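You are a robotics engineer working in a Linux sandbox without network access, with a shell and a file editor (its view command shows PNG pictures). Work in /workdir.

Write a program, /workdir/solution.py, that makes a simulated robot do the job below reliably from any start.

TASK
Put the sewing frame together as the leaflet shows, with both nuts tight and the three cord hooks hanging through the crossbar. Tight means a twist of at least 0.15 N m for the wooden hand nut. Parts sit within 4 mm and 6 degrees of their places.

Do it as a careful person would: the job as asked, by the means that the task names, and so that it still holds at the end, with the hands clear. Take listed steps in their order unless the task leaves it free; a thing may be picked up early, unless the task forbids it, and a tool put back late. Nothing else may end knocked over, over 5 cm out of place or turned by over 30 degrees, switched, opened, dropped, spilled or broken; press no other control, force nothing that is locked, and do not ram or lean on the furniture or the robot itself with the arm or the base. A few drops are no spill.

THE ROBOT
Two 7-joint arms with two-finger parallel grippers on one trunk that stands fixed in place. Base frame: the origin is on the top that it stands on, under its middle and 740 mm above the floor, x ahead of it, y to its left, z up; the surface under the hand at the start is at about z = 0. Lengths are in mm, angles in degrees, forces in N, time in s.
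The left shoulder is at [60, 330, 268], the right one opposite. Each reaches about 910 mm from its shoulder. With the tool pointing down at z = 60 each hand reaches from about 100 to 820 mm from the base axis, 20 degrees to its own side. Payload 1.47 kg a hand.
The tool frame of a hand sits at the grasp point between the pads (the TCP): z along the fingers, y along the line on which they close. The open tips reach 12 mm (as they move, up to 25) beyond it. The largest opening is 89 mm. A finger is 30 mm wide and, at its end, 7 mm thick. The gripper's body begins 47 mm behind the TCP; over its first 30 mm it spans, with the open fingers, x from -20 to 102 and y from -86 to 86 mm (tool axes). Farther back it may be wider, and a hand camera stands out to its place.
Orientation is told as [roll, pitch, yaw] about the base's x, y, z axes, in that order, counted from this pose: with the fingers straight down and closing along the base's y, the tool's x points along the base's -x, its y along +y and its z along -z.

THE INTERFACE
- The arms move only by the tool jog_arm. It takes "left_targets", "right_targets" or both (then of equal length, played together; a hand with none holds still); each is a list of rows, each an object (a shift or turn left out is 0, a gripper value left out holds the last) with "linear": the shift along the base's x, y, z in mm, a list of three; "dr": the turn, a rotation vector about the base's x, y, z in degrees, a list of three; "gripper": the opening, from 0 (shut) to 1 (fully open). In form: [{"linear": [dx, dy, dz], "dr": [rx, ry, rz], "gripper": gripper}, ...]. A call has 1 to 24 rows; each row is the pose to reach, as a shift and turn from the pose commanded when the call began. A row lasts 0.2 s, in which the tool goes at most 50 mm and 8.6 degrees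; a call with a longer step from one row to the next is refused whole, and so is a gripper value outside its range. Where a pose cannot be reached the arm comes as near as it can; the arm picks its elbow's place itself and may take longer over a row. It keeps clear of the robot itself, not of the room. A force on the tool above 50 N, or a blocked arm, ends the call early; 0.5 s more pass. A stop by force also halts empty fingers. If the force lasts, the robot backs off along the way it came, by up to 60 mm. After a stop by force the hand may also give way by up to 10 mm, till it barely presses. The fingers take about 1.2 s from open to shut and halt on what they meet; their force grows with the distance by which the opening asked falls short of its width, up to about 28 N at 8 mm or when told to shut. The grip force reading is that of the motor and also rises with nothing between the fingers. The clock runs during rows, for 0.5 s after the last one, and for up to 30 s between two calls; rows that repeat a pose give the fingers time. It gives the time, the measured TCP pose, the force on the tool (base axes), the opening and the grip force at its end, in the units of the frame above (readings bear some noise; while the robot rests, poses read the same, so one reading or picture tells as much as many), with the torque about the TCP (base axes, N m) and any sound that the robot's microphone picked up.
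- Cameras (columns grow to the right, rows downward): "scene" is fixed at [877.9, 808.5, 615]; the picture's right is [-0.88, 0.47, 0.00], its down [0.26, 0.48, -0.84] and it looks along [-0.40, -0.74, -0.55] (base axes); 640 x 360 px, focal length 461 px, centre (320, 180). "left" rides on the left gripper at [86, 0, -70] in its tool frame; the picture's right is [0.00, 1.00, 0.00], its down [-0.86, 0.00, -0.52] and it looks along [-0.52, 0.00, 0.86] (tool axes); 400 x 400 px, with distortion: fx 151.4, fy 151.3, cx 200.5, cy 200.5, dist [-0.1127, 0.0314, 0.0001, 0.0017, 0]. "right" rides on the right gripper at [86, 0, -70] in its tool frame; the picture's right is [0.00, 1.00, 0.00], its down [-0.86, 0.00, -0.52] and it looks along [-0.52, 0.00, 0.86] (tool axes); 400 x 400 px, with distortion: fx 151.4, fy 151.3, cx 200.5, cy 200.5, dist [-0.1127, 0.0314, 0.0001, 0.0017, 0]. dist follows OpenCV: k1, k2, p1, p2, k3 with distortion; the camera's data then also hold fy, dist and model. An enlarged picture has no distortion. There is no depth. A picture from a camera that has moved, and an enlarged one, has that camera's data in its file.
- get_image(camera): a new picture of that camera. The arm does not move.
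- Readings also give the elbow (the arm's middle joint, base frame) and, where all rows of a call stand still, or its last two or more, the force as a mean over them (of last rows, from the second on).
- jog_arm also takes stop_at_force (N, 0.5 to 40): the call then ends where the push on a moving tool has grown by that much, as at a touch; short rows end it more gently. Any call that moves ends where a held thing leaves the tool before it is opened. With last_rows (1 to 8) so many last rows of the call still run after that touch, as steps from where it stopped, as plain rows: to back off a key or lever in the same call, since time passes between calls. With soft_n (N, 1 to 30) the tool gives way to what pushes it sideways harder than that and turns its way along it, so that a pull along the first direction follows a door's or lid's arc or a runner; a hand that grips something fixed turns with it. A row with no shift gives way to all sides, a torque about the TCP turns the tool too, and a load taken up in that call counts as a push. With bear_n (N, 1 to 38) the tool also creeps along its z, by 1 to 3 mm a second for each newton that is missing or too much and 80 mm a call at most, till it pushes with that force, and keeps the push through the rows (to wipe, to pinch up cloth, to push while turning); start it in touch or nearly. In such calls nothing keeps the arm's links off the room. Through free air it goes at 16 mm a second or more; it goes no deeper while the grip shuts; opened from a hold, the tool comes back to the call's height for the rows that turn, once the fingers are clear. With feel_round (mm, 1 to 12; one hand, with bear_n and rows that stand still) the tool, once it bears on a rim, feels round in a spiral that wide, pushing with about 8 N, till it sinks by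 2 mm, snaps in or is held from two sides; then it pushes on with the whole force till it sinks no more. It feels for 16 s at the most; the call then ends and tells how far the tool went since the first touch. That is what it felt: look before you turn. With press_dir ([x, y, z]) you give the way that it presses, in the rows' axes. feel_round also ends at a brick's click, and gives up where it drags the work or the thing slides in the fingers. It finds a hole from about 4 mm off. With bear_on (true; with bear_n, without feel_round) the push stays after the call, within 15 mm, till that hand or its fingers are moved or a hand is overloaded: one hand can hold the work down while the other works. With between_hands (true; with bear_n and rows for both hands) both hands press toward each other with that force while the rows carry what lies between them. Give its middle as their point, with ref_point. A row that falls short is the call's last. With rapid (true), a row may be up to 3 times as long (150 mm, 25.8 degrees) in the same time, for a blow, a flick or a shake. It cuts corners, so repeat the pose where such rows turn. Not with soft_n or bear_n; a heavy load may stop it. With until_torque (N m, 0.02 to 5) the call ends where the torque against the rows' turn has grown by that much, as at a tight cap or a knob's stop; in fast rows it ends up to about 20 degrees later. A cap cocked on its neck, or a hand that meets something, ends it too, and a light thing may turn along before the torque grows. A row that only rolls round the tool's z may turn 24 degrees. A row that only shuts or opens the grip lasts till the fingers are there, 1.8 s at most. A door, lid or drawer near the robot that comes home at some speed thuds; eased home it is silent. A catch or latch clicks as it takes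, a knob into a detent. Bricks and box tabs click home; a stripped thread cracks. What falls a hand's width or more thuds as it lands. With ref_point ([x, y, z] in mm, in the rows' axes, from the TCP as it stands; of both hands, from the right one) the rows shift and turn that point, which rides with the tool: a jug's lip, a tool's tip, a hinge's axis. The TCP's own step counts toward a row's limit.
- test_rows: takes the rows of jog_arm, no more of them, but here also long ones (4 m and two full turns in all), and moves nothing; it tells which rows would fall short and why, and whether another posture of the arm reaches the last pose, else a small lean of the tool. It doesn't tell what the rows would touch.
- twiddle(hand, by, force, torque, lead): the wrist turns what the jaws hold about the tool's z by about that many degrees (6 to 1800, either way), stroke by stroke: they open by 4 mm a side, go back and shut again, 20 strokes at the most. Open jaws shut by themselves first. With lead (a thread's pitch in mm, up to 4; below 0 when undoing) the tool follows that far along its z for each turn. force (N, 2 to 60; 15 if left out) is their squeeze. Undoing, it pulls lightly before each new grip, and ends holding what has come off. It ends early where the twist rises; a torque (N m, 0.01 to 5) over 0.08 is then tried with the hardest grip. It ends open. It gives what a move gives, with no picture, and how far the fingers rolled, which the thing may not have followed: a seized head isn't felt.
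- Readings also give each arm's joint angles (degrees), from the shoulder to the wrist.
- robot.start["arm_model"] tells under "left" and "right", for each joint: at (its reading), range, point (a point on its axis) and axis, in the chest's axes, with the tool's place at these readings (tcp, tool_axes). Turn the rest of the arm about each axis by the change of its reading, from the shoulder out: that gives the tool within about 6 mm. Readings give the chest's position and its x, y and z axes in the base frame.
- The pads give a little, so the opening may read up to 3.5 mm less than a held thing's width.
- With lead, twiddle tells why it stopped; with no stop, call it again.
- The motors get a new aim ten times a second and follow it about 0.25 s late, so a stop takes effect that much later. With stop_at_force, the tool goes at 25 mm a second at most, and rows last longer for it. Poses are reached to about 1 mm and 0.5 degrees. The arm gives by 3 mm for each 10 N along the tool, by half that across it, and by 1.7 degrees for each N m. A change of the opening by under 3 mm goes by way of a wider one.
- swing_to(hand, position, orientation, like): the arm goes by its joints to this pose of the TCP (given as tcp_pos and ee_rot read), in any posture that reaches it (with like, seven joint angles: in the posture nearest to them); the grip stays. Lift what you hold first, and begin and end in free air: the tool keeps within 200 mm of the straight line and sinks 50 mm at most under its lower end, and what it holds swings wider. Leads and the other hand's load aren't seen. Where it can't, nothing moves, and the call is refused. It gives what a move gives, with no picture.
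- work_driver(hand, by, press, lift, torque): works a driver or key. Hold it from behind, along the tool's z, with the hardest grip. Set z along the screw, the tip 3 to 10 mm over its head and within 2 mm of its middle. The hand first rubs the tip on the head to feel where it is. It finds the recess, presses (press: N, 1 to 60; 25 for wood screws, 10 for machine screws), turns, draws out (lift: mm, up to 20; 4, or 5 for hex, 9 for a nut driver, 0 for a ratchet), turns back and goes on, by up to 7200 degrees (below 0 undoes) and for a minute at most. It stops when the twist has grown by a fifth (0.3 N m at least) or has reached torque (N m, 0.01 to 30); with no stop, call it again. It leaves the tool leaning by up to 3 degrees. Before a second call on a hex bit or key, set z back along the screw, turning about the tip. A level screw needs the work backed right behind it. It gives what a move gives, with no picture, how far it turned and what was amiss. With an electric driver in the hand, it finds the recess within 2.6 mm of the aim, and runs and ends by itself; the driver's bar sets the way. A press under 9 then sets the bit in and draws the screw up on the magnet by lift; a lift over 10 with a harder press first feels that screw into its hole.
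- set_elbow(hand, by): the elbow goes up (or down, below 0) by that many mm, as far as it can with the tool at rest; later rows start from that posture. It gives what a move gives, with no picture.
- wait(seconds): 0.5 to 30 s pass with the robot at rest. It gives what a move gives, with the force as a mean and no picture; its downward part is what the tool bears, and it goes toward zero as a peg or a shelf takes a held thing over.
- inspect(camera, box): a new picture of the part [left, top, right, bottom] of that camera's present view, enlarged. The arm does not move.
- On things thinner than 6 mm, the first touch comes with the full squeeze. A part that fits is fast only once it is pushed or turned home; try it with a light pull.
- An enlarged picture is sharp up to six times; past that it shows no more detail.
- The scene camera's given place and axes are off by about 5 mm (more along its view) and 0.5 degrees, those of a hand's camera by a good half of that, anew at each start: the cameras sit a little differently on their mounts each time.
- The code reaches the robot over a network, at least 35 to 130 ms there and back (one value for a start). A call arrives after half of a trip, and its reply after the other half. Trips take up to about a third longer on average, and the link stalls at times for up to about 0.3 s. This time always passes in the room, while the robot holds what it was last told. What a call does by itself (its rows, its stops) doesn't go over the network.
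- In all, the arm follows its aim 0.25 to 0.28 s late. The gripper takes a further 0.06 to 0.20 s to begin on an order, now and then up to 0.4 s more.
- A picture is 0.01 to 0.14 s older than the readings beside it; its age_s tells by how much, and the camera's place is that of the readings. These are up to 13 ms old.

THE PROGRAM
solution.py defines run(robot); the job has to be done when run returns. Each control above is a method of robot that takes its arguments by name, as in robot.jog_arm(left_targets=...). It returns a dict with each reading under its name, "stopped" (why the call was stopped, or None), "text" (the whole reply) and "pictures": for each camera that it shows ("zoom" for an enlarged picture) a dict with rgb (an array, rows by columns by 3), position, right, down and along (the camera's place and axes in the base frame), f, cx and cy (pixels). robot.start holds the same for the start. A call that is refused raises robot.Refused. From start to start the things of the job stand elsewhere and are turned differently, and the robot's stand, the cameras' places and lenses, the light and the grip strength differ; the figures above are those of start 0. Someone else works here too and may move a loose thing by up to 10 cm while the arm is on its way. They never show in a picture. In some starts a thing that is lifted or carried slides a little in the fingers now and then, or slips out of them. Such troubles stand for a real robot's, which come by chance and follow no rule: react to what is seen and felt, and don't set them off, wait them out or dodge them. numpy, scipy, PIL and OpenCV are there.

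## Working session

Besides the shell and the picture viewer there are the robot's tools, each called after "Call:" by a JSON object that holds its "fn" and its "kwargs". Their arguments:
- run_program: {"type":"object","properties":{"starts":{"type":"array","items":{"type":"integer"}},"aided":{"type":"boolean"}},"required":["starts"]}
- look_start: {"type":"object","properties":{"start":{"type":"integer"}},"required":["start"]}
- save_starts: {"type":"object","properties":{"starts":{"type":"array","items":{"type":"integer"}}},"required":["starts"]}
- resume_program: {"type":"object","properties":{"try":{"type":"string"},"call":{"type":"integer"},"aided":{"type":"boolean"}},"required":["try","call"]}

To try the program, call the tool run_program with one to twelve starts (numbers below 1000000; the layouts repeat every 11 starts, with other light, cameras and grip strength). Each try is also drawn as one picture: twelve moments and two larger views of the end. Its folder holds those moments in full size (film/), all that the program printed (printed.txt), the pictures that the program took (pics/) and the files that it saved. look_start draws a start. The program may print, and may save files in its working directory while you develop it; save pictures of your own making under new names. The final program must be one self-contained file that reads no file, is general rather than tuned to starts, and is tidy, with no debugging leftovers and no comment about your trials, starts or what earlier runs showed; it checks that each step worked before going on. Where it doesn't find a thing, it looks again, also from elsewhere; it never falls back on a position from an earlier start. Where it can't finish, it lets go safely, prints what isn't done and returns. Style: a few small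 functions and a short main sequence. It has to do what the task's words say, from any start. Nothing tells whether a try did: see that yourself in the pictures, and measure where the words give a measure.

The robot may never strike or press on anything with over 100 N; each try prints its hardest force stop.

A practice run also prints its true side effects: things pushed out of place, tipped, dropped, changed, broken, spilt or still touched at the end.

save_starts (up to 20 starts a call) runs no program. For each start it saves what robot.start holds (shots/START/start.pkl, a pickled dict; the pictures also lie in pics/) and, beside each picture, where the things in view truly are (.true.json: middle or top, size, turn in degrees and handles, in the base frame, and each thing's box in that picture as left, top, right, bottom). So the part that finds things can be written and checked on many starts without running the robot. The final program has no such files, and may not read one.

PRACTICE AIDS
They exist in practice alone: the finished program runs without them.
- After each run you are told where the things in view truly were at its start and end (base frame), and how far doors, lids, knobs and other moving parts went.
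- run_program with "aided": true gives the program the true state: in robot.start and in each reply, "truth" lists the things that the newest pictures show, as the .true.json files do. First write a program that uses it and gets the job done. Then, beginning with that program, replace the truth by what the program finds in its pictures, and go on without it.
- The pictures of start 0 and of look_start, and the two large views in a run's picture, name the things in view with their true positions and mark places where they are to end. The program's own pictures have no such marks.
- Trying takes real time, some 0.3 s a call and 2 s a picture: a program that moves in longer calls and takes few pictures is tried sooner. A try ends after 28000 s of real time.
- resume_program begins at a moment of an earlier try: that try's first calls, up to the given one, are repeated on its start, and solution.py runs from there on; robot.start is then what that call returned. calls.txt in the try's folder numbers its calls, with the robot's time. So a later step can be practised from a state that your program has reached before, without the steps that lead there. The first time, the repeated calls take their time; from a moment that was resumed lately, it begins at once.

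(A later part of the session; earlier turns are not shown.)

View /workdir/v/a.png

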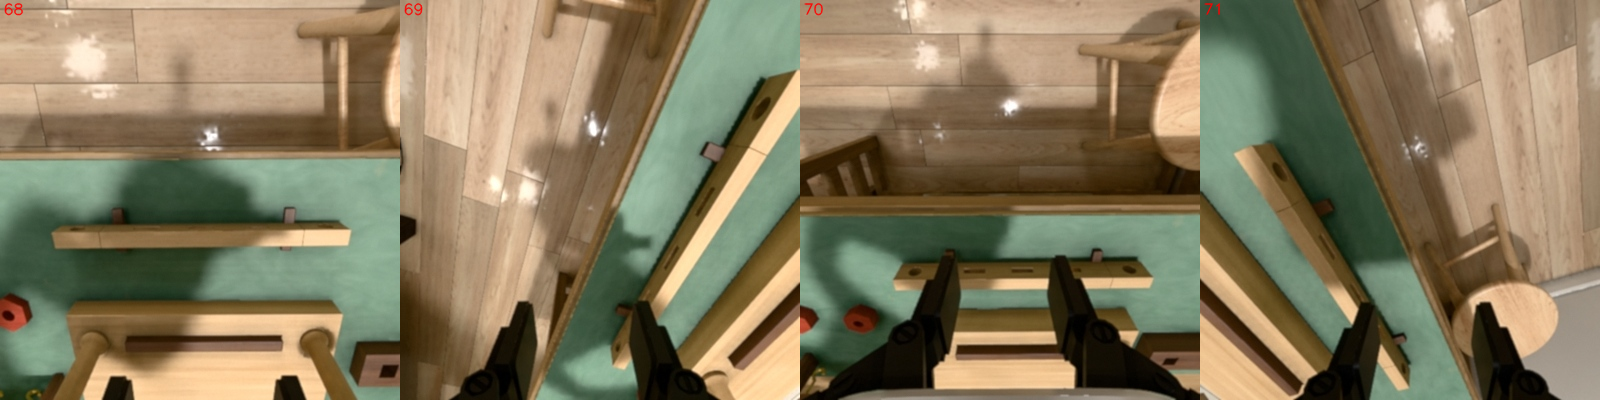

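```bash
cd /workdir/dev; ls; wc -l p1_vision.py p2_hand.py p3_job.py p9_log.py; cat p1_vision.py
```

```text
an.py
base.py
drops.py
dv.py
e1.py
e2.py
e3.py
e4.py
ed.py
ev.sh
fit0.py
fixL.npy
lv.py
m1.py
m2.py
miss.py
mk.sh
old
old15
old16
old18
old22
old28
old30
p1_vision.py
p2_hand.py
p3_job.py
p3_job_half.bak
p8_a.py
p8_h.py
p8_i.py
p8_kin.py
p8_lab.py
p9_log.py
rep.py
seq.py
slides.py
slides2.py
sol.py
stl.py
t1.py
t16.py
t2.py
t21.py
t22.py
t23.py
t24.py
t25.py
t26.py
t27.py
t28.py
t29.py
t3.py
t30.py
t31.py
t32.py
t4.py
t5.py
t6.py
tfit.py
tfit2.py
thook.py
thook2.py
thook3.py
thook4.py
tl.pkl
tl.py
tr.sh
truthfit.pkl
ts.py
ts2.py
tsurvey.py
tsw.py
tum.py
x1.py
  468 p1_vision.py
  169 p2_hand.py
  740 p3_job.py
  121 p9_log.py
 1498 total
"""Assemble the sewing frame in the leaflet's order, guided by the hand cameras and by touch.

Lengths are in mm and angles in degrees. A pose is a 4 x 4 matrix. A part's own frame has its
origin in the middle of its underside, z up and y along its length.
"""
from contextlib import suppress
from dataclasses import dataclass, field
from itertools import product

import cv2
import numpy as np
from numpy.linalg import inv, norm
from scipy import ndimage, optimize
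from scipy.spatial.transform import Rotation

UP = np.array([0.0, 0.0, 1.0])


# ---------------------------------------------------------------- poses

def pose(xyz=(0, 0, 0), yaw=0.0, pitch=0.0, roll=0.0):
    T = np.eye(4)
    T[:3, :3] = Rotation.from_euler("xyz", [roll, pitch, yaw], degrees=True).as_matrix()
    T[:3, 3] = xyz
    return T


def tool_pose(xyz, yaw, pitch=0.0, roll=0.0):
    """A hand's pose from its readings; the fingers point down when pitch and roll are 0."""
    return pose(xyz, yaw, pitch, roll) @ np.diag([-1.0, 1.0, -1.0, 1.0])


def nudged(T, step):
    """T shifted by step[:3] and turned about its origin by step[3:], both in the outer axes."""
    out = T.copy()
    out[:3, :3] = Rotation.from_rotvec(step[3:], degrees=True).as_matrix() @ T[:3, :3]
    out[:3, 3] += step[:3]
    return out


def step_to(A, B):
    """The step that nudges pose A onto pose B."""
    turn = Rotation.from_matrix(B[:3, :3] @ A[:3, :3].T).as_rotvec(degrees=True)
    return np.r_[B[:3, 3] - A[:3, 3], turn]


def raised(T, height):
    return pose(UP * height) @ T


def placed(T, points):
    return np.asarray(points, float) @ T[:3, :3].T + T[:3, 3]


def yaw_of(T):
    return np.degrees(np.arctan2(-T[0, 1], T[1, 1]))


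def wrapped(angle, period=360.0):
    return (angle + period / 2) % period - period / 2


def unit(v):
    return v / np.maximum(norm(v, axis=-1, keepdims=True), 1e-9)


# ---------------------------------------------------------------- edge models of the parts
# A model has one row for each sample of an edge: point, tangent, the normals of the two faces
# that meet there, and a flag for smooth surfaces, which show an edge only as an outline.

def edge(a, b, face, other, smooth=0, gap=3.0):
    a, b = np.array(a, float), np.array(b, float)
    count = max(1, round(norm(b - a) / gap))
    share = (np.arange(count) + 0.5) / count
    rest = np.r_[unit(b - a), face, other, smooth]
    return np.c_[a + np.outer(share, b - a), np.tile(rest, (count, 1))]


def rectangle(dx, dy, x=0.0, y=0.0):
    return np.array([(1, 1), (-1, 1), (-1, -1), (1, -1)]) * [dx / 2, dy / 2] + [x, y]


def polygon(radius, sides, y=0.0):
    angle = np.arange(sides) * 2 * np.pi / sides
    return radius * np.c_[np.cos(angle), np.sin(angle)] + [0, y]


def circle(radius, y=0.0):
    sides = int(16 + 2 * radius)
    return polygon(radius / np.cos(np.pi / sides), sides, y)


def rim(corners, z, face=UP, gap=3.0):
    """A level outline, between a level face and the walls round it."""
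    return np.vstack([edge([*a, z], [*b, z], face, unit(np.r_[b[1] - a[1], a[0] - b[0], 0]), gap=gap)
                      for a, b in zip(corners, np.roll(corners, -1, axis=0))])


def slab(width, length, z, face=UP):
    """The outline of a long block, with its short ends sampled closely."""
    a, b, c, d = np.c_[rectangle(width, length), np.full(4, z)]
    return np.vstack([edge(p, q, face, unit(np.cross(q - p, UP)), gap=norm(q - p) / count)
                      for p, q, count in [(a, b, 10), (b, c, 30), (c, d, 10), (d, a, 30)]])


def hole(corners, z, gap=2.0):
    rows = rim(corners, z, gap=gap)
    rows[:, 9:12] = UP
    return rows


def ridges(corners, low, high):
    """The upright edges of a prism."""
    walls = rim(corners, 0, gap=np.inf)[:, 9:12]
    return np.vstack([edge([*c, low], [*c, high], walls[i - 1], walls[i]) for i, c in enumerate(corners)])


def flanks(corners, height):
    """The lower and upright edges of a prism."""
    return [rim(corners, 0, -UP, gap=5), ridges(corners, 0, height)]


def tube(a, b, radius, gap=3.0, flare=0.0):
    """A round rod whose axis is square to x, and whose radius grows by `flare` from a to b."""
    side = np.cross(unit(np.subtract(b, a, dtype=float)), [1, 0, 0])
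    ring = [c * np.array([1, 0, 0]) + s * side for c, s in polygon(1, 72)]
    return np.vstack([edge(a + radius * ring[i - 1], b + (radius + flare) * ring[i - 1], ring[i - 2] + ring[i - 1],
                           ring[i - 1] + ring[i], 1, gap) for i in range(len(ring))])


def turned(*profile):
    """A piece turned on the lathe, from its heights and radii."""
    walls = [tube(UP * z, UP * top, r, 2.5, end - r) for (z, r), (top, end) in zip(profile, profile[1:])]
    (foot, lower), (head, upper) = profile[0], profile[-1]
    return np.vstack([*walls, rim(circle(lower), foot, -UP), rim(circle(upper), head)])


def carried(T, rows):
    """A model moved to pose T."""
    return np.c_[placed(T, rows[:, :3]), (rows[:, 3:12].reshape(-1, 3) @ T[:3, :3].T).reshape(-1, 9), rows[:, 12]]


def box(size):
    return np.array(list(product((-0.5, 0.5), (-0.5, 0.5), (0, 1)))) * size


# Colours, as ranges of hue (degrees) and of chroma.
WOOD, BROWN, RED = ((24, 58), (15, 255)), ((5, 62), (8, 110)), ((-10, 23), (25, 255))
BLACK, BRASS = ((-180, 80), (0, 48)), ((34, 66), (25, 255))


@dataclass(eq=False)
class Kind:
    name: str
    size: tuple             # the box round it
    rest: float             # height of its underside where it is laid out
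    period: float           # turn after which it looks the same from above, 0 if round
    top: np.ndarray         # level edges that are seen from above
    tint: tuple             # its colour ...
    probes: list            # ... at these points
    sides: list = field(default_factory=list)       # further edges
    hidden: list = field(default_factory=list)      # edges that show once it is out of its holder
    details: list = field(default_factory=list)     # groups of points that deserve a close look
    least: float = 0.5      # the lowest score in a search that is worth a closer fit ...
    sure: float = 0.45      # ... and the lowest score of that fit that counts as a find
    solid: list = None      # boxes inside it, which hide what lies behind
    holds: "Kind" = None    # what stands or hangs in it ...
    holes: tuple = ()       # ... at these places along its length
    stands: "Kind" = None   # for a part on its side: its kind when it stands ...
    frame: np.ndarray = None    # ... and the pose of that kind's frame in its own

    def __post_init__(self):
        self.solid = self.solid or [box(np.subtract(self.size, 3)) + 1.5 * UP]
        for y in self.holes:
            self.top = np.vstack([self.top, carried(pose((0, y, self.holds.rest - self.rest)), self.holds.top)])
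        self.edges = np.vstack([self.top, *self.sides])


BOARD_TOP, BED_TOP = 12.0, 36.0
ROW_X, POST_Y, SLOT_Y = 35.0, 112.0, 50.0       # the bed's row of holes, the crossbar's slots
GROOVE_DEPTH, TENON, SHOULDER, POST_LENGTH, PITCH = 9.0, 28.0, 163.5, 210.0, 1.75
COLLAR_HEIGHT, BAR_HEIGHT, NUT_HEIGHT, HOOK_DROP, HOOK_LENGTH = 11.0, 14.0, 16.0, 49.0, 61.0
HEXAGON = polygon(33.9 / np.sqrt(3), 6)
TENON_CORNERS = np.array([placed(pose(yaw=turn), (8, y, 0))[:2] for turn in range(0, 360, 90) for y in (-6.8, 6.8)])
HOOK_WIRE = np.array([(0, y, z) for y, z in [(0, 49), (0, 18), (4.6, 13.4), (6.5, 8.6), (4.6, 3.8), (0, 1.8),
                                             (-4.6, 3.8), (-6.5, 8.6)]])
POST_TIP = np.vstack([rim(circle(3.5), POST_LENGTH, gap=1.5), tube((0, 0, 190), (0, 0, 204), 5.7, 1.5)])

BED = Kind("frame bed", (130, 274, BED_TOP), BOARD_TOP, 360,
           np.vstack([rim(rectangle(130, 274), BED_TOP, gap=6),
                      hole(rectangle(12.9, 159.2, ROW_X), BED_TOP, gap=5),
                      *[hole(rectangle(16.4, 16.4, ROW_X, y), BED_TOP) for y in (-POST_Y, POST_Y)]]),
           WOOD, [(x, y, BED_TOP) for x in (-55, -15, 55) for y in (-80, 0, 80)],
           [rim(rectangle(130, 274), 0, -UP, gap=12)], least=0.25, sure=0.33)
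STRIP = Kind("fence strip", (12, 158, 22), BOARD_TOP, 180, slab(11.7, 157.4, 22),
             BROWN, [(0, y, 22) for y in (-70, -35, 0, 35, 70)],
             [slab(11.7, 157.4, 0, -UP), ridges(rectangle(11.7, 157.4), 0, 22)])
POST = Kind("upright", (28, 28, POST_LENGTH), 16.0, 0,
            np.vstack([rim(circle(3.5), POST_LENGTH), rim(circle(12), SHOULDER), rim(circle(14), TENON + 6)]),
            WOOD, [(0, 0, z) for z in (50, 80, 110, 140, 170, 200)],
            [tube((0, 0, 45), (0, 0, 145), 9.5, 5), tube((0, 0, 168), (0, 0, 203), 5.7),
             rim(circle(14), TENON, -UP), rim(circle(12), SHOULDER - 4, -UP), rim(circle(6), POST_LENGTH - 6)],
            hidden=[rim(TENON_CORNERS, 1.1, -UP, gap=0.8), ridges(TENON_CORNERS, 2, 14)],
            details=[box((28, 28, 35)), box((24, 24, 20)) + UP * 155], least=0.25,
            solid=[box((13.4, 13.4, 130)) + UP * 33, box((19.5, 19.5, 4)) + UP * TENON])
COLLAR = Kind("collar", (36, 36, COLLAR_HEIGHT), BOARD_TOP, 0,
              np.vstack([rim(circle(18), COLLAR_HEIGHT), hole(circle(6.5), COLLAR_HEIGHT)]),
              BLACK, [(*p, COLLAR_HEIGHT) for p in polygon(12, 6)], [rim(circle(18), 0, -UP)], least=0.4,
              solid=[box((25, 25, 9)) + UP])
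BAR = Kind("crossbar", (26, 262, BAR_HEIGHT), 20.0, 180,
           np.vstack([rim(rectangle(26, 262), BAR_HEIGHT, gap=5),
                      *[hole(circle(6.65, y), BAR_HEIGHT) for y in (-POST_Y, POST_Y)],
                      *[hole(rectangle(6.6, 22.4, 0, y), BAR_HEIGHT, 2.5) for y in (-SLOT_Y, 0, SLOT_Y)]]),
           WOOD, [(0, y, BAR_HEIGHT) for y in (-125, -80, -25, 25, 80, 125)],
           flanks(rectangle(26, 262), BAR_HEIGHT), least=0.35, sure=0.36)
NUT = Kind("hand nut", (39, 34, NUT_HEIGHT), BOARD_TOP, 60,
           np.vstack([rim(HEXAGON, NUT_HEIGHT, gap=2.5), hole(circle(6.3), NUT_HEIGHT)]),
           RED, [(*p, NUT_HEIGHT) for p in polygon(12, 6)],
           flanks(HEXAGON, NUT_HEIGHT), least=0.35, solid=[box((24, 24, 14)) + UP])
HOOK = Kind("cord hook", (20, 20, HOOK_LENGTH), 27.0, 0, rim(circle(9.8), HOOK_LENGTH),
            BRASS, [(*p, HOOK_LENGTH) for p in polygon(6, 6)],
            [rim(circle(9.8), HOOK_DROP, -UP), tube((0, 0, HOOK_DROP), (0, 0, HOOK_LENGTH), 10, 2)],
            hidden=[tube(a, b, 1.8, 1.5) for a, b in zip(HOOK_WIRE, HOOK_WIRE[1:])], least=0.4,
            solid=[box((13, 13, 10)) + UP * 50])
RACK = Kind("hook rack", (30, 150, 64), BOARD_TOP, 180, slab(30, 150, 64),
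            BROWN, [(0, y, 64) for y in (-68, -22, 22, 68)], least=0.35, holds=HOOK, holes=(-45, 0, 45))
STAND = Kind("stand", (44, 140, 32), BOARD_TOP, 180, slab(44, 140, 32),
             BROWN, [(x, y, 32) for x in (-15, 15) for y in (-62, 0, 62)], least=0.25, holds=POST, holes=(-40, 40))


def laid(kind, size, period, frame, edges, rest=BOARD_TOP):
    """A kind of part as it lies on its side."""
    edges = carried(frame, np.vstack(edges))
    one, two = edges[:, 8] > 0.01, edges[:, 11] > 0.01
    top = edges[np.where(edges[:, 12] > 0, one != two, one | two) & (abs(edges[:, 5]) < 0.6)]
    top[:, 2] = np.round(top[:, 2] / 12) * 12
    side = Kind(kind.name, size, rest, period, top, kind.tint, placed(frame, kind.probes) * (0.5, 0.9, 1),
                least=0.25, sure=0.36, stands=kind, frame=frame)
    side.edges = edges
    return side


LYING_STRIP = laid(STRIP, (22, 158, 12), 180, pose((-11, 0, 5.9), pitch=90), [STRIP.edges])
LYING_BAR = laid(BAR, (14, 262, 26), 180, pose((-7, 0, 13), pitch=90), [BAR.edges], BAR.rest)
LYING_POST = laid(POST, (28, POST_LENGTH, 26), 360, pose((0, -105, 14), roll=-90.5),
                  [turned((0, 9), (TENON, 9)), turned((SHOULDER, 5.7), (204, 5.7), (POST_LENGTH, 3.5)),
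                   turned((TENON, 14), (34, 14), (41, 9.5), (151, 9.5), (158, 12), (SHOULDER, 12))])
LYING_HOOKS = [laid(HOOK, (20, HOOK_LENGTH, 22), 360, pose((0, -30, 2), roll=-81) @ pose(yaw=turn),
                    [HOOK.edges, *HOOK.hidden]) for turn in (90, -90)]
LYING = [LYING_STRIP, LYING_POST, *LYING_HOOKS, LYING_BAR]


# ---------------------------------------------------------------- seeing

class View:
    """A picture. `mount` is the camera's error: a step in its own axes."""

    def __init__(self, picture, mount):
        self.picture, self.mount, self.told = picture, mount, camera_pose(picture)
        self.rgb = picture["rgb"].astype(np.float32)
        self.solids = []    # poses and boxes of what is in the way
        self.own = []       # boxes inside the part that is looked at
        self.blots = np.zeros(self.rgb.shape[:2], np.uint8)

    def camera(self):
        return self.told @ nudged(np.eye(4), self.mount)

    def project(self, points):
        p, local = self.picture, placed(inv(self.camera()), points)
        xy = local[..., :2] / np.maximum(local[..., 2:], 1.0)
        return lens(p, xy) - 0.5

    def scale(self, point):
        """Pixels for each mm at this point."""
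        return self.picture["f"] / max(placed(inv(self.camera()), point)[2], 20.0)

    def shows(self, points, solids=()):
        """Which points lie in the picture with nothing known in front of them."""
        uv, eye = self.project(points), self.camera()[:3, 3]
        inside = np.all((uv > 3) & (uv < np.array(self.rgb.shape[1::-1]) - 4), axis=-1)
        inside[inside] = self.blots[tuple(uv[inside].round().astype(int).T[::-1])] == 0
        for T, corners in [*self.solids, *solids]:
            start = placed(inv(T), eye)
            ray = placed(inv(T), np.asarray(points)[inside]) - start + 1e-6
            a, b = (corners[0] - start) / ray, (corners[-1] - start) / ray
            enter, leave = np.minimum(a, b).max(axis=-1), np.maximum(a, b).min(axis=-1)
            inside[inside] = ~((enter < leave) & (enter < 1) & (leave > 0))
        return inside

    def visible(self, edges, T):
        """The rows of a model that can be seen with the part at pose T."""
        ray = placed(inv(T), self.camera()[:3, 3]) - edges[:, :3]
        one, two = (ray * edges[:, 6:9]).sum(axis=1) > 0, (ray * edges[:, 9:12]).sum(axis=1) > 0
        edges = edges[np.where(edges[:, 12] > 0, one != two, one | two)]
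        return edges[self.shows(placed(T, edges[:, :3]), [(T, corners) for corners in self.own])]

    def blot(self, edges, T):
        """Leave the edges of a known part out of account."""
        rows = carried(T, self.visible(edges, T))
        ends = np.stack([self.project(rows[:, :3] + reach * rows[:, 3:6]) for reach in (-3, 3)], axis=1)
        cv2.polylines(self.blots, ends.round().astype(np.int32), False, 1, int(3 * self.scale(T[:3, 3])) + 2)

    def sample(self, uv, image=None):
        """Values of the picture, or of a map of it, at these pixels."""
        image = self.rgb if image is None else image
        flat = uv.reshape(-1, 2).astype(np.float32)
        grid = np.pad(flat, ((0, -len(flat) % 512 or 512), (0, 0))).reshape(-1, 512, 2)
        values = cv2.remap(image, grid, None, cv2.INTER_LINEAR, borderMode=cv2.BORDER_REPLICATE)
        return values.reshape(-1, image.shape[2])[:len(flat)].reshape(*uv.shape[:-1], -1)


def camera_pose(picture):
    T = pose(picture["position"])
    T[:3, :3] = Rotation.from_matrix(np.c_[picture["right"], picture["down"], picture["along"]]).as_matrix()
    return T


def lens(picture, xy):
    """Pixels for directions x / z, y / z in a camera's axes."""
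    if picture.get("dist") is not None:
        k1, k2, p1, p2, k3 = picture["dist"]
        x, y = xy[..., :1], xy[..., 1:]
        r2 = x * x + y * y
        skew = np.concatenate([2 * p1 * x * y + p2 * (r2 + 2 * x * x), p1 * (r2 + 2 * y * y) + 2 * p2 * x * y], -1)
        xy = xy * (1 + r2 * (k1 + r2 * (k2 + r2 * k3))) + skew
    return xy * picture["f"] + [picture["cx"], picture["cy"]]


def edge_field(rgb, blur):
    """Each pixel's edge direction as a doubled angle, of length near 1 on any clear edge."""
    image = cv2.GaussianBlur(np.log(rgb + 15), (0, 0), blur)
    gx, gy = [cv2.Sobel(image, cv2.CV_32F, dx, 1 - dx) * (blur / 8) for dx in (1, 0)]
    xx, yy, xy = (gx * gx).sum(axis=2), (gy * gy).sum(axis=2), (gx * gy).sum(axis=2)
    return np.dstack([yy - xx, -2 * xy]) / (xx + yy + 0.05 ** 2)[..., None]


def doubled(direction):
    x, y = np.moveaxis(unit(direction), -1, 0)
    return np.stack([x * x - y * y, 2 * x * y], axis=-1)


def trace(view, edges, T, reach):
    """Follow a model's visible edges in the picture, up to `reach` mm from where they are expected.

    Gives the model's points, the pixels found, the normals there and which points showed an edge.
    """
    edges = view.visible(edges, T)
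    points = edges[:, :3]
    if not len(points):
        return points, np.zeros((0, 2)), np.zeros((0, 2)), np.zeros(0, bool)
    uv = view.project(placed(T, points))
    along = unit(view.project(placed(T, points + 0.1 * edges[:, 3:6])) - uv)
    across = along[:, ::-1] * [-1, 1]
    band = max(reach * view.scale(placed(T, points.mean(axis=0))), 1.5)
    offsets = np.arange(-band - 3, band + 3.01, 0.25)
    line = uv[:, None] + offsets[:, None] * across[:, None]
    profile = np.mean([view.sample(line + k * along[:, None]) for k in (-1.5, 0, 1.5)], axis=0)
    slope = norm(ndimage.gaussian_filter1d(profile, 3.5, axis=1, order=1), axis=2) * 4
    strength = slope / (2.0 + 0.015 * profile.mean(axis=2))
    peak = (slope == ndimage.maximum_filter1d(slope, 7, axis=1)) & (abs(offsets) <= band) & (strength > 0.8)
    merit = peak * strength / (strength + 3) * np.exp(-(offsets / band) ** 2)
    return points, uv + offsets[merit.argmax(axis=1), None] * across, across, merit.max(axis=1) > 0


def misses(view, T, traced):
    points, found, across, seen = traced
    return ((view.project(placed(T, points[seen])) - found[seen]) * across[seen]).sum(axis=1)


def agreement(views, edges, T):
    """The share of a model's visible edges that the pictures bear out."""
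    seen = np.concatenate([trace(view, edges, T, 0.4)[3] for view in views])
    return seen.sum() / max(len(seen), 15)


def refine(views, edges, T, spread, reaches=(2.5, 1.2, 0.6, 0.4), axes=np.eye(4)):
    """Fit a model's pose to the pictures; `spread` is how far each step in `axes` may plausibly go."""
    spread, start = np.array(spread, float), inv(axes) @ T
    free, step = spread > 0, np.zeros(6)

    def moved(values):
        step[free] = values
        return axes @ nudged(start, step)

    def errors(values):
        at = moved(values)
        return np.concatenate([misses(view, at, t) for view, t in zip(views, traces)] + [3 * values / spread[free]])

    for reach in reaches:
        traces = [trace(view, edges, T, reach) for view in views]
        T = moved(optimize.least_squares(errors, step[free], loss="soft_l1", f_scale=0.5, max_nfev=12).x)
    return T


def match(views, edges, poses, blur):
    """How well a model's edges, blurred by so many mm, lie along the pictures' at each of some nearby poses."""
    poses, total, count = np.array(poses), np.zeros(len(poses)), 0
    middle = poses[len(poses) // 2]
    for view in views:
        rows = view.visible(edges, middle)
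        if not len(rows):
            continue
        rows = rows[::len(rows) // 150 + 1]
        strokes = edge_field(view.rgb, max(1.0, blur * view.scale(placed(middle, rows[:, :3].mean(axis=0)))))
        uv, ahead = [view.project(np.einsum("nij,kj->nki", poses[:, :3, :3], p) + poses[:, None, :3, 3])
                     for p in (rows[:, :3], rows[:, :3] + 0.1 * rows[:, 3:6])]
        total += (view.sample(uv, strokes) * doubled(ahead - uv)).sum(axis=(1, 2))
        count += len(rows)
    return total / max(count, 15)


def best_of(views, edges, poses, blur=1.0):
    scores = match(views, edges, poses, blur)
    return poses[np.argmax(scores) if scores.any() else len(poses) // 2]


def settle(views, kind, T):
    """Fit a part that may be tilted or at another height, by drawing poses ever closer round the best ones."""
    rng, middle, rolls = np.random.default_rng(0), pose(UP * kind.size[2] / 2), kind.period < 360
    ray = unit(placed(T, middle[:3, 3]) - views[0].camera()[:3, 3])

    def moved(step):
        return pose(ray * step[6]) @ T @ nudged(middle, step[:6]) @ inv(middle)

    mean, spread = np.zeros(7), np.diag(np.r_[1.5 + 0.04 * np.array(kind.size), 6, 6 * rolls, 6, 12] ** 2)
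    for blur in np.geomspace(2.5, 0.6, 12):
        steps = rng.multivariate_normal(mean, spread, 200)
        best = steps[np.argsort(-match(views, kind.edges, [moved(step) for step in steps], blur))[:20]]
        mean, spread = best.mean(axis=0), 0.4 * spread + 0.6 * np.cov(best.T)
    return refine(views, kind.edges, moved(mean), (3, 3, 3, 2, 2 * rolls, 2), (1.2, 0.7, 0.4), T)


def has_tint(view, kind, T):
    points = placed(T, kind.probes)
    rgb = view.sample(view.project(points))[view.shows(points)]
    (low, high), (pale, vivid) = kind.tint
    chroma = np.ptp(rgb, axis=1)
    hue = np.degrees(np.arctan2(np.sqrt(3) * (rgb[:, 1] - rgb[:, 2]), rgb @ (2, -1, -1))) * (chroma > 7)
    return len(rgb) > 1 and np.mean((low <= hue) & (hue <= high) & (pale <= chroma) & (chroma <= vivid)) >= 0.5


def sweep(view, kind, z, centre, half, cell=1.5):
    """Likely poses of a kind of part, standing level at height z within a square, the best first."""
    ticks = np.arange(-half, half + cell, cell)
    xs, ys = np.meshgrid(centre[0] + ticks, centre[1] + ticks)
    fields = {}
    for level in np.unique(kind.top[:, 2]):
        points = np.dstack([xs, ys, np.full_like(xs, z + level)])
        smooth = cv2.GaussianBlur(view.rgb, (0, 0), max(0.3, 0.4 * cell * view.scale([*centre[:2], z + level])))
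        fields[level] = edge_field(view.sample(view.project(points), smooth), 0.9) * view.shows(points)[..., None]
    radius = int(norm(kind.top[:, :2], axis=1).max() / cell) + 2
    turns = np.arange(0, kind.period, 120 / radius) if kind.period else [0.0]
    best, best_turn = np.full(xs.shape, -1.0), np.zeros(xs.shape)
    for turn in turns:
        score = 0.0
        for level, strokes in fields.items():
            rows, spin = kind.top[kind.top[:, 2] == level], pose(yaw=turn)
            column, row = np.round(placed(spin, rows[:, :3])[:, :2] / cell + radius).astype(int).T
            stamp = np.zeros((2 * radius + 1, 2 * radius + 1, 2), np.float32)
            np.add.at(stamp, (row, column), doubled(placed(spin, rows[:, 3:6])[:, :2]) / len(kind.top))
            for c in (0, 1):
                score = score + cv2.filter2D(strokes[..., c].copy(), -1, stamp[..., c].copy(),
                                             borderType=cv2.BORDER_CONSTANT)
        best_turn[score > best] = turn
        best = np.maximum(best, score)
    peaks = np.argwhere((best == ndimage.maximum_filter(best, 9)) & (best > 0.25))
    peaks = sorted(map(tuple, peaks), key=lambda at: -best[at])
    return [(best[at], pose([xs[at], ys[at], z], best_turn[at])) for at in peaks[:25]]
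```

```bash
cd /workdir/dev; cat p2_hand.py
```

```text
# ---------------------------------------------------------------- the hands

FULL_OPENING, TIP = 89.0, 25.0      # the fingertips reach up to TIP beyond the tool's origin
ARM_SPAN = 640.0                    # from the shoulder to the wrist, with the elbow a little bent
NEAREST = 280.0                     # a fallen part is not picked up nearer to the trunk than this


class Trouble(Exception):
    """A step went wrong; it may be tried again."""


class Hand:
    """One arm with its camera. Its pose is taken from the camera's, which reads more truly."""

    def __init__(self, robot, side):
        self.robot, self.side, self.sign = robot, side, 1 if side == "left" else -1
        self.reply, self.mount, self.bias = robot.start, np.zeros(6), np.zeros(6)
        self.optics = robot.start["pictures"][side]
        self.carriers = [inv(self.reading()) @ camera_pose(self.optics)]
        self.aim = self.reading()
        self.part = self.grasp = None       # what it holds, and that part's pose in the tool's frame
        self.hold_width = 0.0

    def __getitem__(self, name):
        return self.reply[f"{self.side}_{name}"]

    def call(self, control, **arguments):
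        try:
            self.reply = getattr(self.robot, control)(**arguments)
        except self.robot.Refused as refusal:
            raise Trouble(f"the robot refused: {refusal}") from refusal
        return self.reply["stopped"]

    def reading(self):
        return tool_pose(self["tcp_pos"], *self["ee_rot"][::-1])

    def pose(self):
        return nudged(self.reading(), self.bias)

    def yaw(self):
        """The hand's yaw, counted on from 180 the way its wrist has turned."""
        joints = self["joint angles"]
        rough = 180 + self.sign * (joints[6] - joints[0] - joints[2])
        return rough + wrapped(yaw_of(self.pose()) - rough)

    def carrier(self):
        """The camera's told pose in the tool's frame."""
        return nudged(self.carriers[0], np.mean([step_to(self.carriers[0], c) for c in self.carriers], axis=0))

    def solids(self):
        """Boxes that stand for the fingers, their links and the gripper's body."""
        half = self["width"] / 2
        boxes = [box((30, 14, 50)) + (0, s * (half + 7), -25) for s in (-1, 1)]
        boxes += [box((40, 41, 35)) + (0, s * (half + 24.5), -47) for s in (-1, 1)]
        return [(self.pose(), corners) for corners in [*boxes, box((70, 130, 250)) - UP * 304]]

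    def look(self, points, margin=10.0):
        """An enlarged picture of these points and a margin round them."""
        wide = View(self.optics, self.mount)
        wide.told = self.pose() @ self.carrier()
        uv, size = wide.project(np.array(points)), len(wide.rgb)
        half = np.ptp(uv, axis=0).max() / 2 + margin * wide.scale(np.mean(points, axis=0))
        half = np.clip(half, 0.06 * size, size / 2)
        middle = np.clip((uv.min(axis=0) + uv.max(axis=0)) / 2, half, size - half)
        frame = [int(v) for v in (*(middle - half), *(middle + half))]
        view = View(self.robot.inspect(camera=self.side, box=frame)["pictures"]["zoom"], self.mount)
        self.bias = step_to(self.reading(), view.told @ inv(self.carrier()))
        view.solids = self.solids()
        return view

    def reach(self, xyz):
        """How far the wrist is from the shoulder with the fingers pointing down at xyz."""
        return np.hypot(np.hypot(xyz[0] - 60, xyz[1] - 330 * self.sign) - 76, xyz[2] - 21)

    def slanted(self, xyz, yaw):
        """A pose with the fingers pointing half down and half toward the other hand."""
        return pose(xyz, roll=-45 * self.sign) @ tool_pose((0, 0, 0), yaw)

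    def swing(self, xyz):
        """Go by the joints to the elbow-up posture, camera on the far side, shoulder turned from the leaflet."""
        bearing = np.degrees(np.arctan2(330 - xyz[1] * self.sign, xyz[0] - 60))
        self.call("swing_to", hand=self.side, position=[float(v) for v in xyz], orientation=[0, 0, 180],
                  like=[bearing + 30, -25, -25, 120, -10, 85, bearing])
        self.aim = self.pose()

    def follow(self, poses, pace=30.0, opening=None, **options):
        """Move through poses at so many mm a row; tells why it stopped early, if it did."""
        rows, last = [], self.aim
        for T in poses:
            step = step_to(last, T)
            spins = norm(step[:5]) + norm(T[:2, 2]) < 1e-6 and not self.part
            count = int(max(norm(step[:3]) / pace, norm(step[3:]) / (21 if spins else 7.5))) + 1
            rows += [nudged(last, step * (i + 1) / count) for i in range(count)]
            last = T
        rows.append(last)
        grip = {} if opening is None else {"gripper": min(opening / FULL_OPENING, 1.0)}
        for first in range(0, len(rows), 24):
            steps = [step_to(self.aim, T).round(3) for T in rows[first:first + 24]]
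            targets = [{"linear": s[:3].tolist(), "dr": s[3:].tolist(), **grip} for s in steps]
            stopped = self.call("jog_arm", **{f"{self.side}_targets": targets}, **options)
            if stopped:
                way, gone = unit(steps[-1][:3]), step_to(self.aim, self.pose())
                self.aim = pose(way * (way @ gone[:3])) @ self.aim if "stop_at_force" in options else self.pose()
                return stopped
            self.aim = rows[first:first + 24][-1]
        return None

    def go(self, *poses, **options):
        """Move through free air."""
        stopped = self.follow(poses, **options)
        self.check_hold()
        off = step_to(self.aim, self.pose())
        if stopped or norm(off[:3]) > 8:
            self.aim = self.pose()
            raise Trouble(f"the {self.side} hand did not get there: {stopped}")
        self.aim = nudged(self.aim, off * [0.3, 0.3, 0.3, 0, 0, 0])

    def shift(self, by, **options):
        self.go(pose(by) @ self.aim, **options)

    def rise(self, height):
        """Go straight up to this height from wherever the hand has stopped."""
        for _ in range(3):
            self.aim = self.pose()
            if not self.follow([raised(self.aim, max(height - self.aim[2, 3], 0))]):
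                return

    def press(self, by, force, pace=2.0):
        """Move gently until the push has grown by `force`; tells whether it met something."""
        stopped = self.follow([pose(by) @ self.aim], pace, stop_at_force=force)
        self.check_hold()
        return stopped is not None

    def steer(self, point, goal, within):
        """Bring a point of the tool's frame over a goal as closely as the arm's small steps allow."""
        for gain in (1.0, 0.7, 0.6, 0.6, 0.6):
            miss = goal - placed(self.pose(), point)
            if norm(miss[:2]) < within and abs(miss[2]) < 1.5:
                return
            self.follow([pose(gain * miss) @ self.aim])
            self.check_hold()

    def set_fingers(self, opening):
        self.call("jog_arm", **{f"{self.side}_targets": [{"gripper": min(opening / FULL_OPENING, 1.0)}]})

    def check_hold(self):
        if self.part and self["width"] < max(self.hold_width - 4, self.hold_width / 2):
            part, self.part = self.part, None
            part.pose, part.lost = self.pose() @ self.grasp, True
            self.set_fingers(50)
            raise Trouble(f"the {part.kind.name} slipped out of the fingers")

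    def let_go(self):
        self.part = None
        self.set_fingers(self["width"] + 16)

    def outline(self, opening=None):
        """Points on the hand, up to the wrist, and on what it holds, in the tool's frame."""
        half = (self["width"] if opening is None else opening) / 2
        points = [(x, s * y, z) for s in (-1, 1) for xs, y, z in
                  [((-15, 0, 15), half, TIP), ((-15, 0, 15), half + 9, TIP), ((-15, 15), half + 18, 5),
                   ((-18, 18), half + 42, -22), ((-35, 0, 35), 20, -47), ((-35, 0, 35), 50, -47),
                   ((55, 80, 102), 20, -50), ((-45, -60), 18, -75), ((-60,), 18, -120), ((0,), 60, -150)] for x in xs]
        points += [(*point, -170) for point in polygon(45, 12)]
        if self.part:
            points += list(placed(self.grasp, self.part.filling()))
        return np.array(points, float)
```

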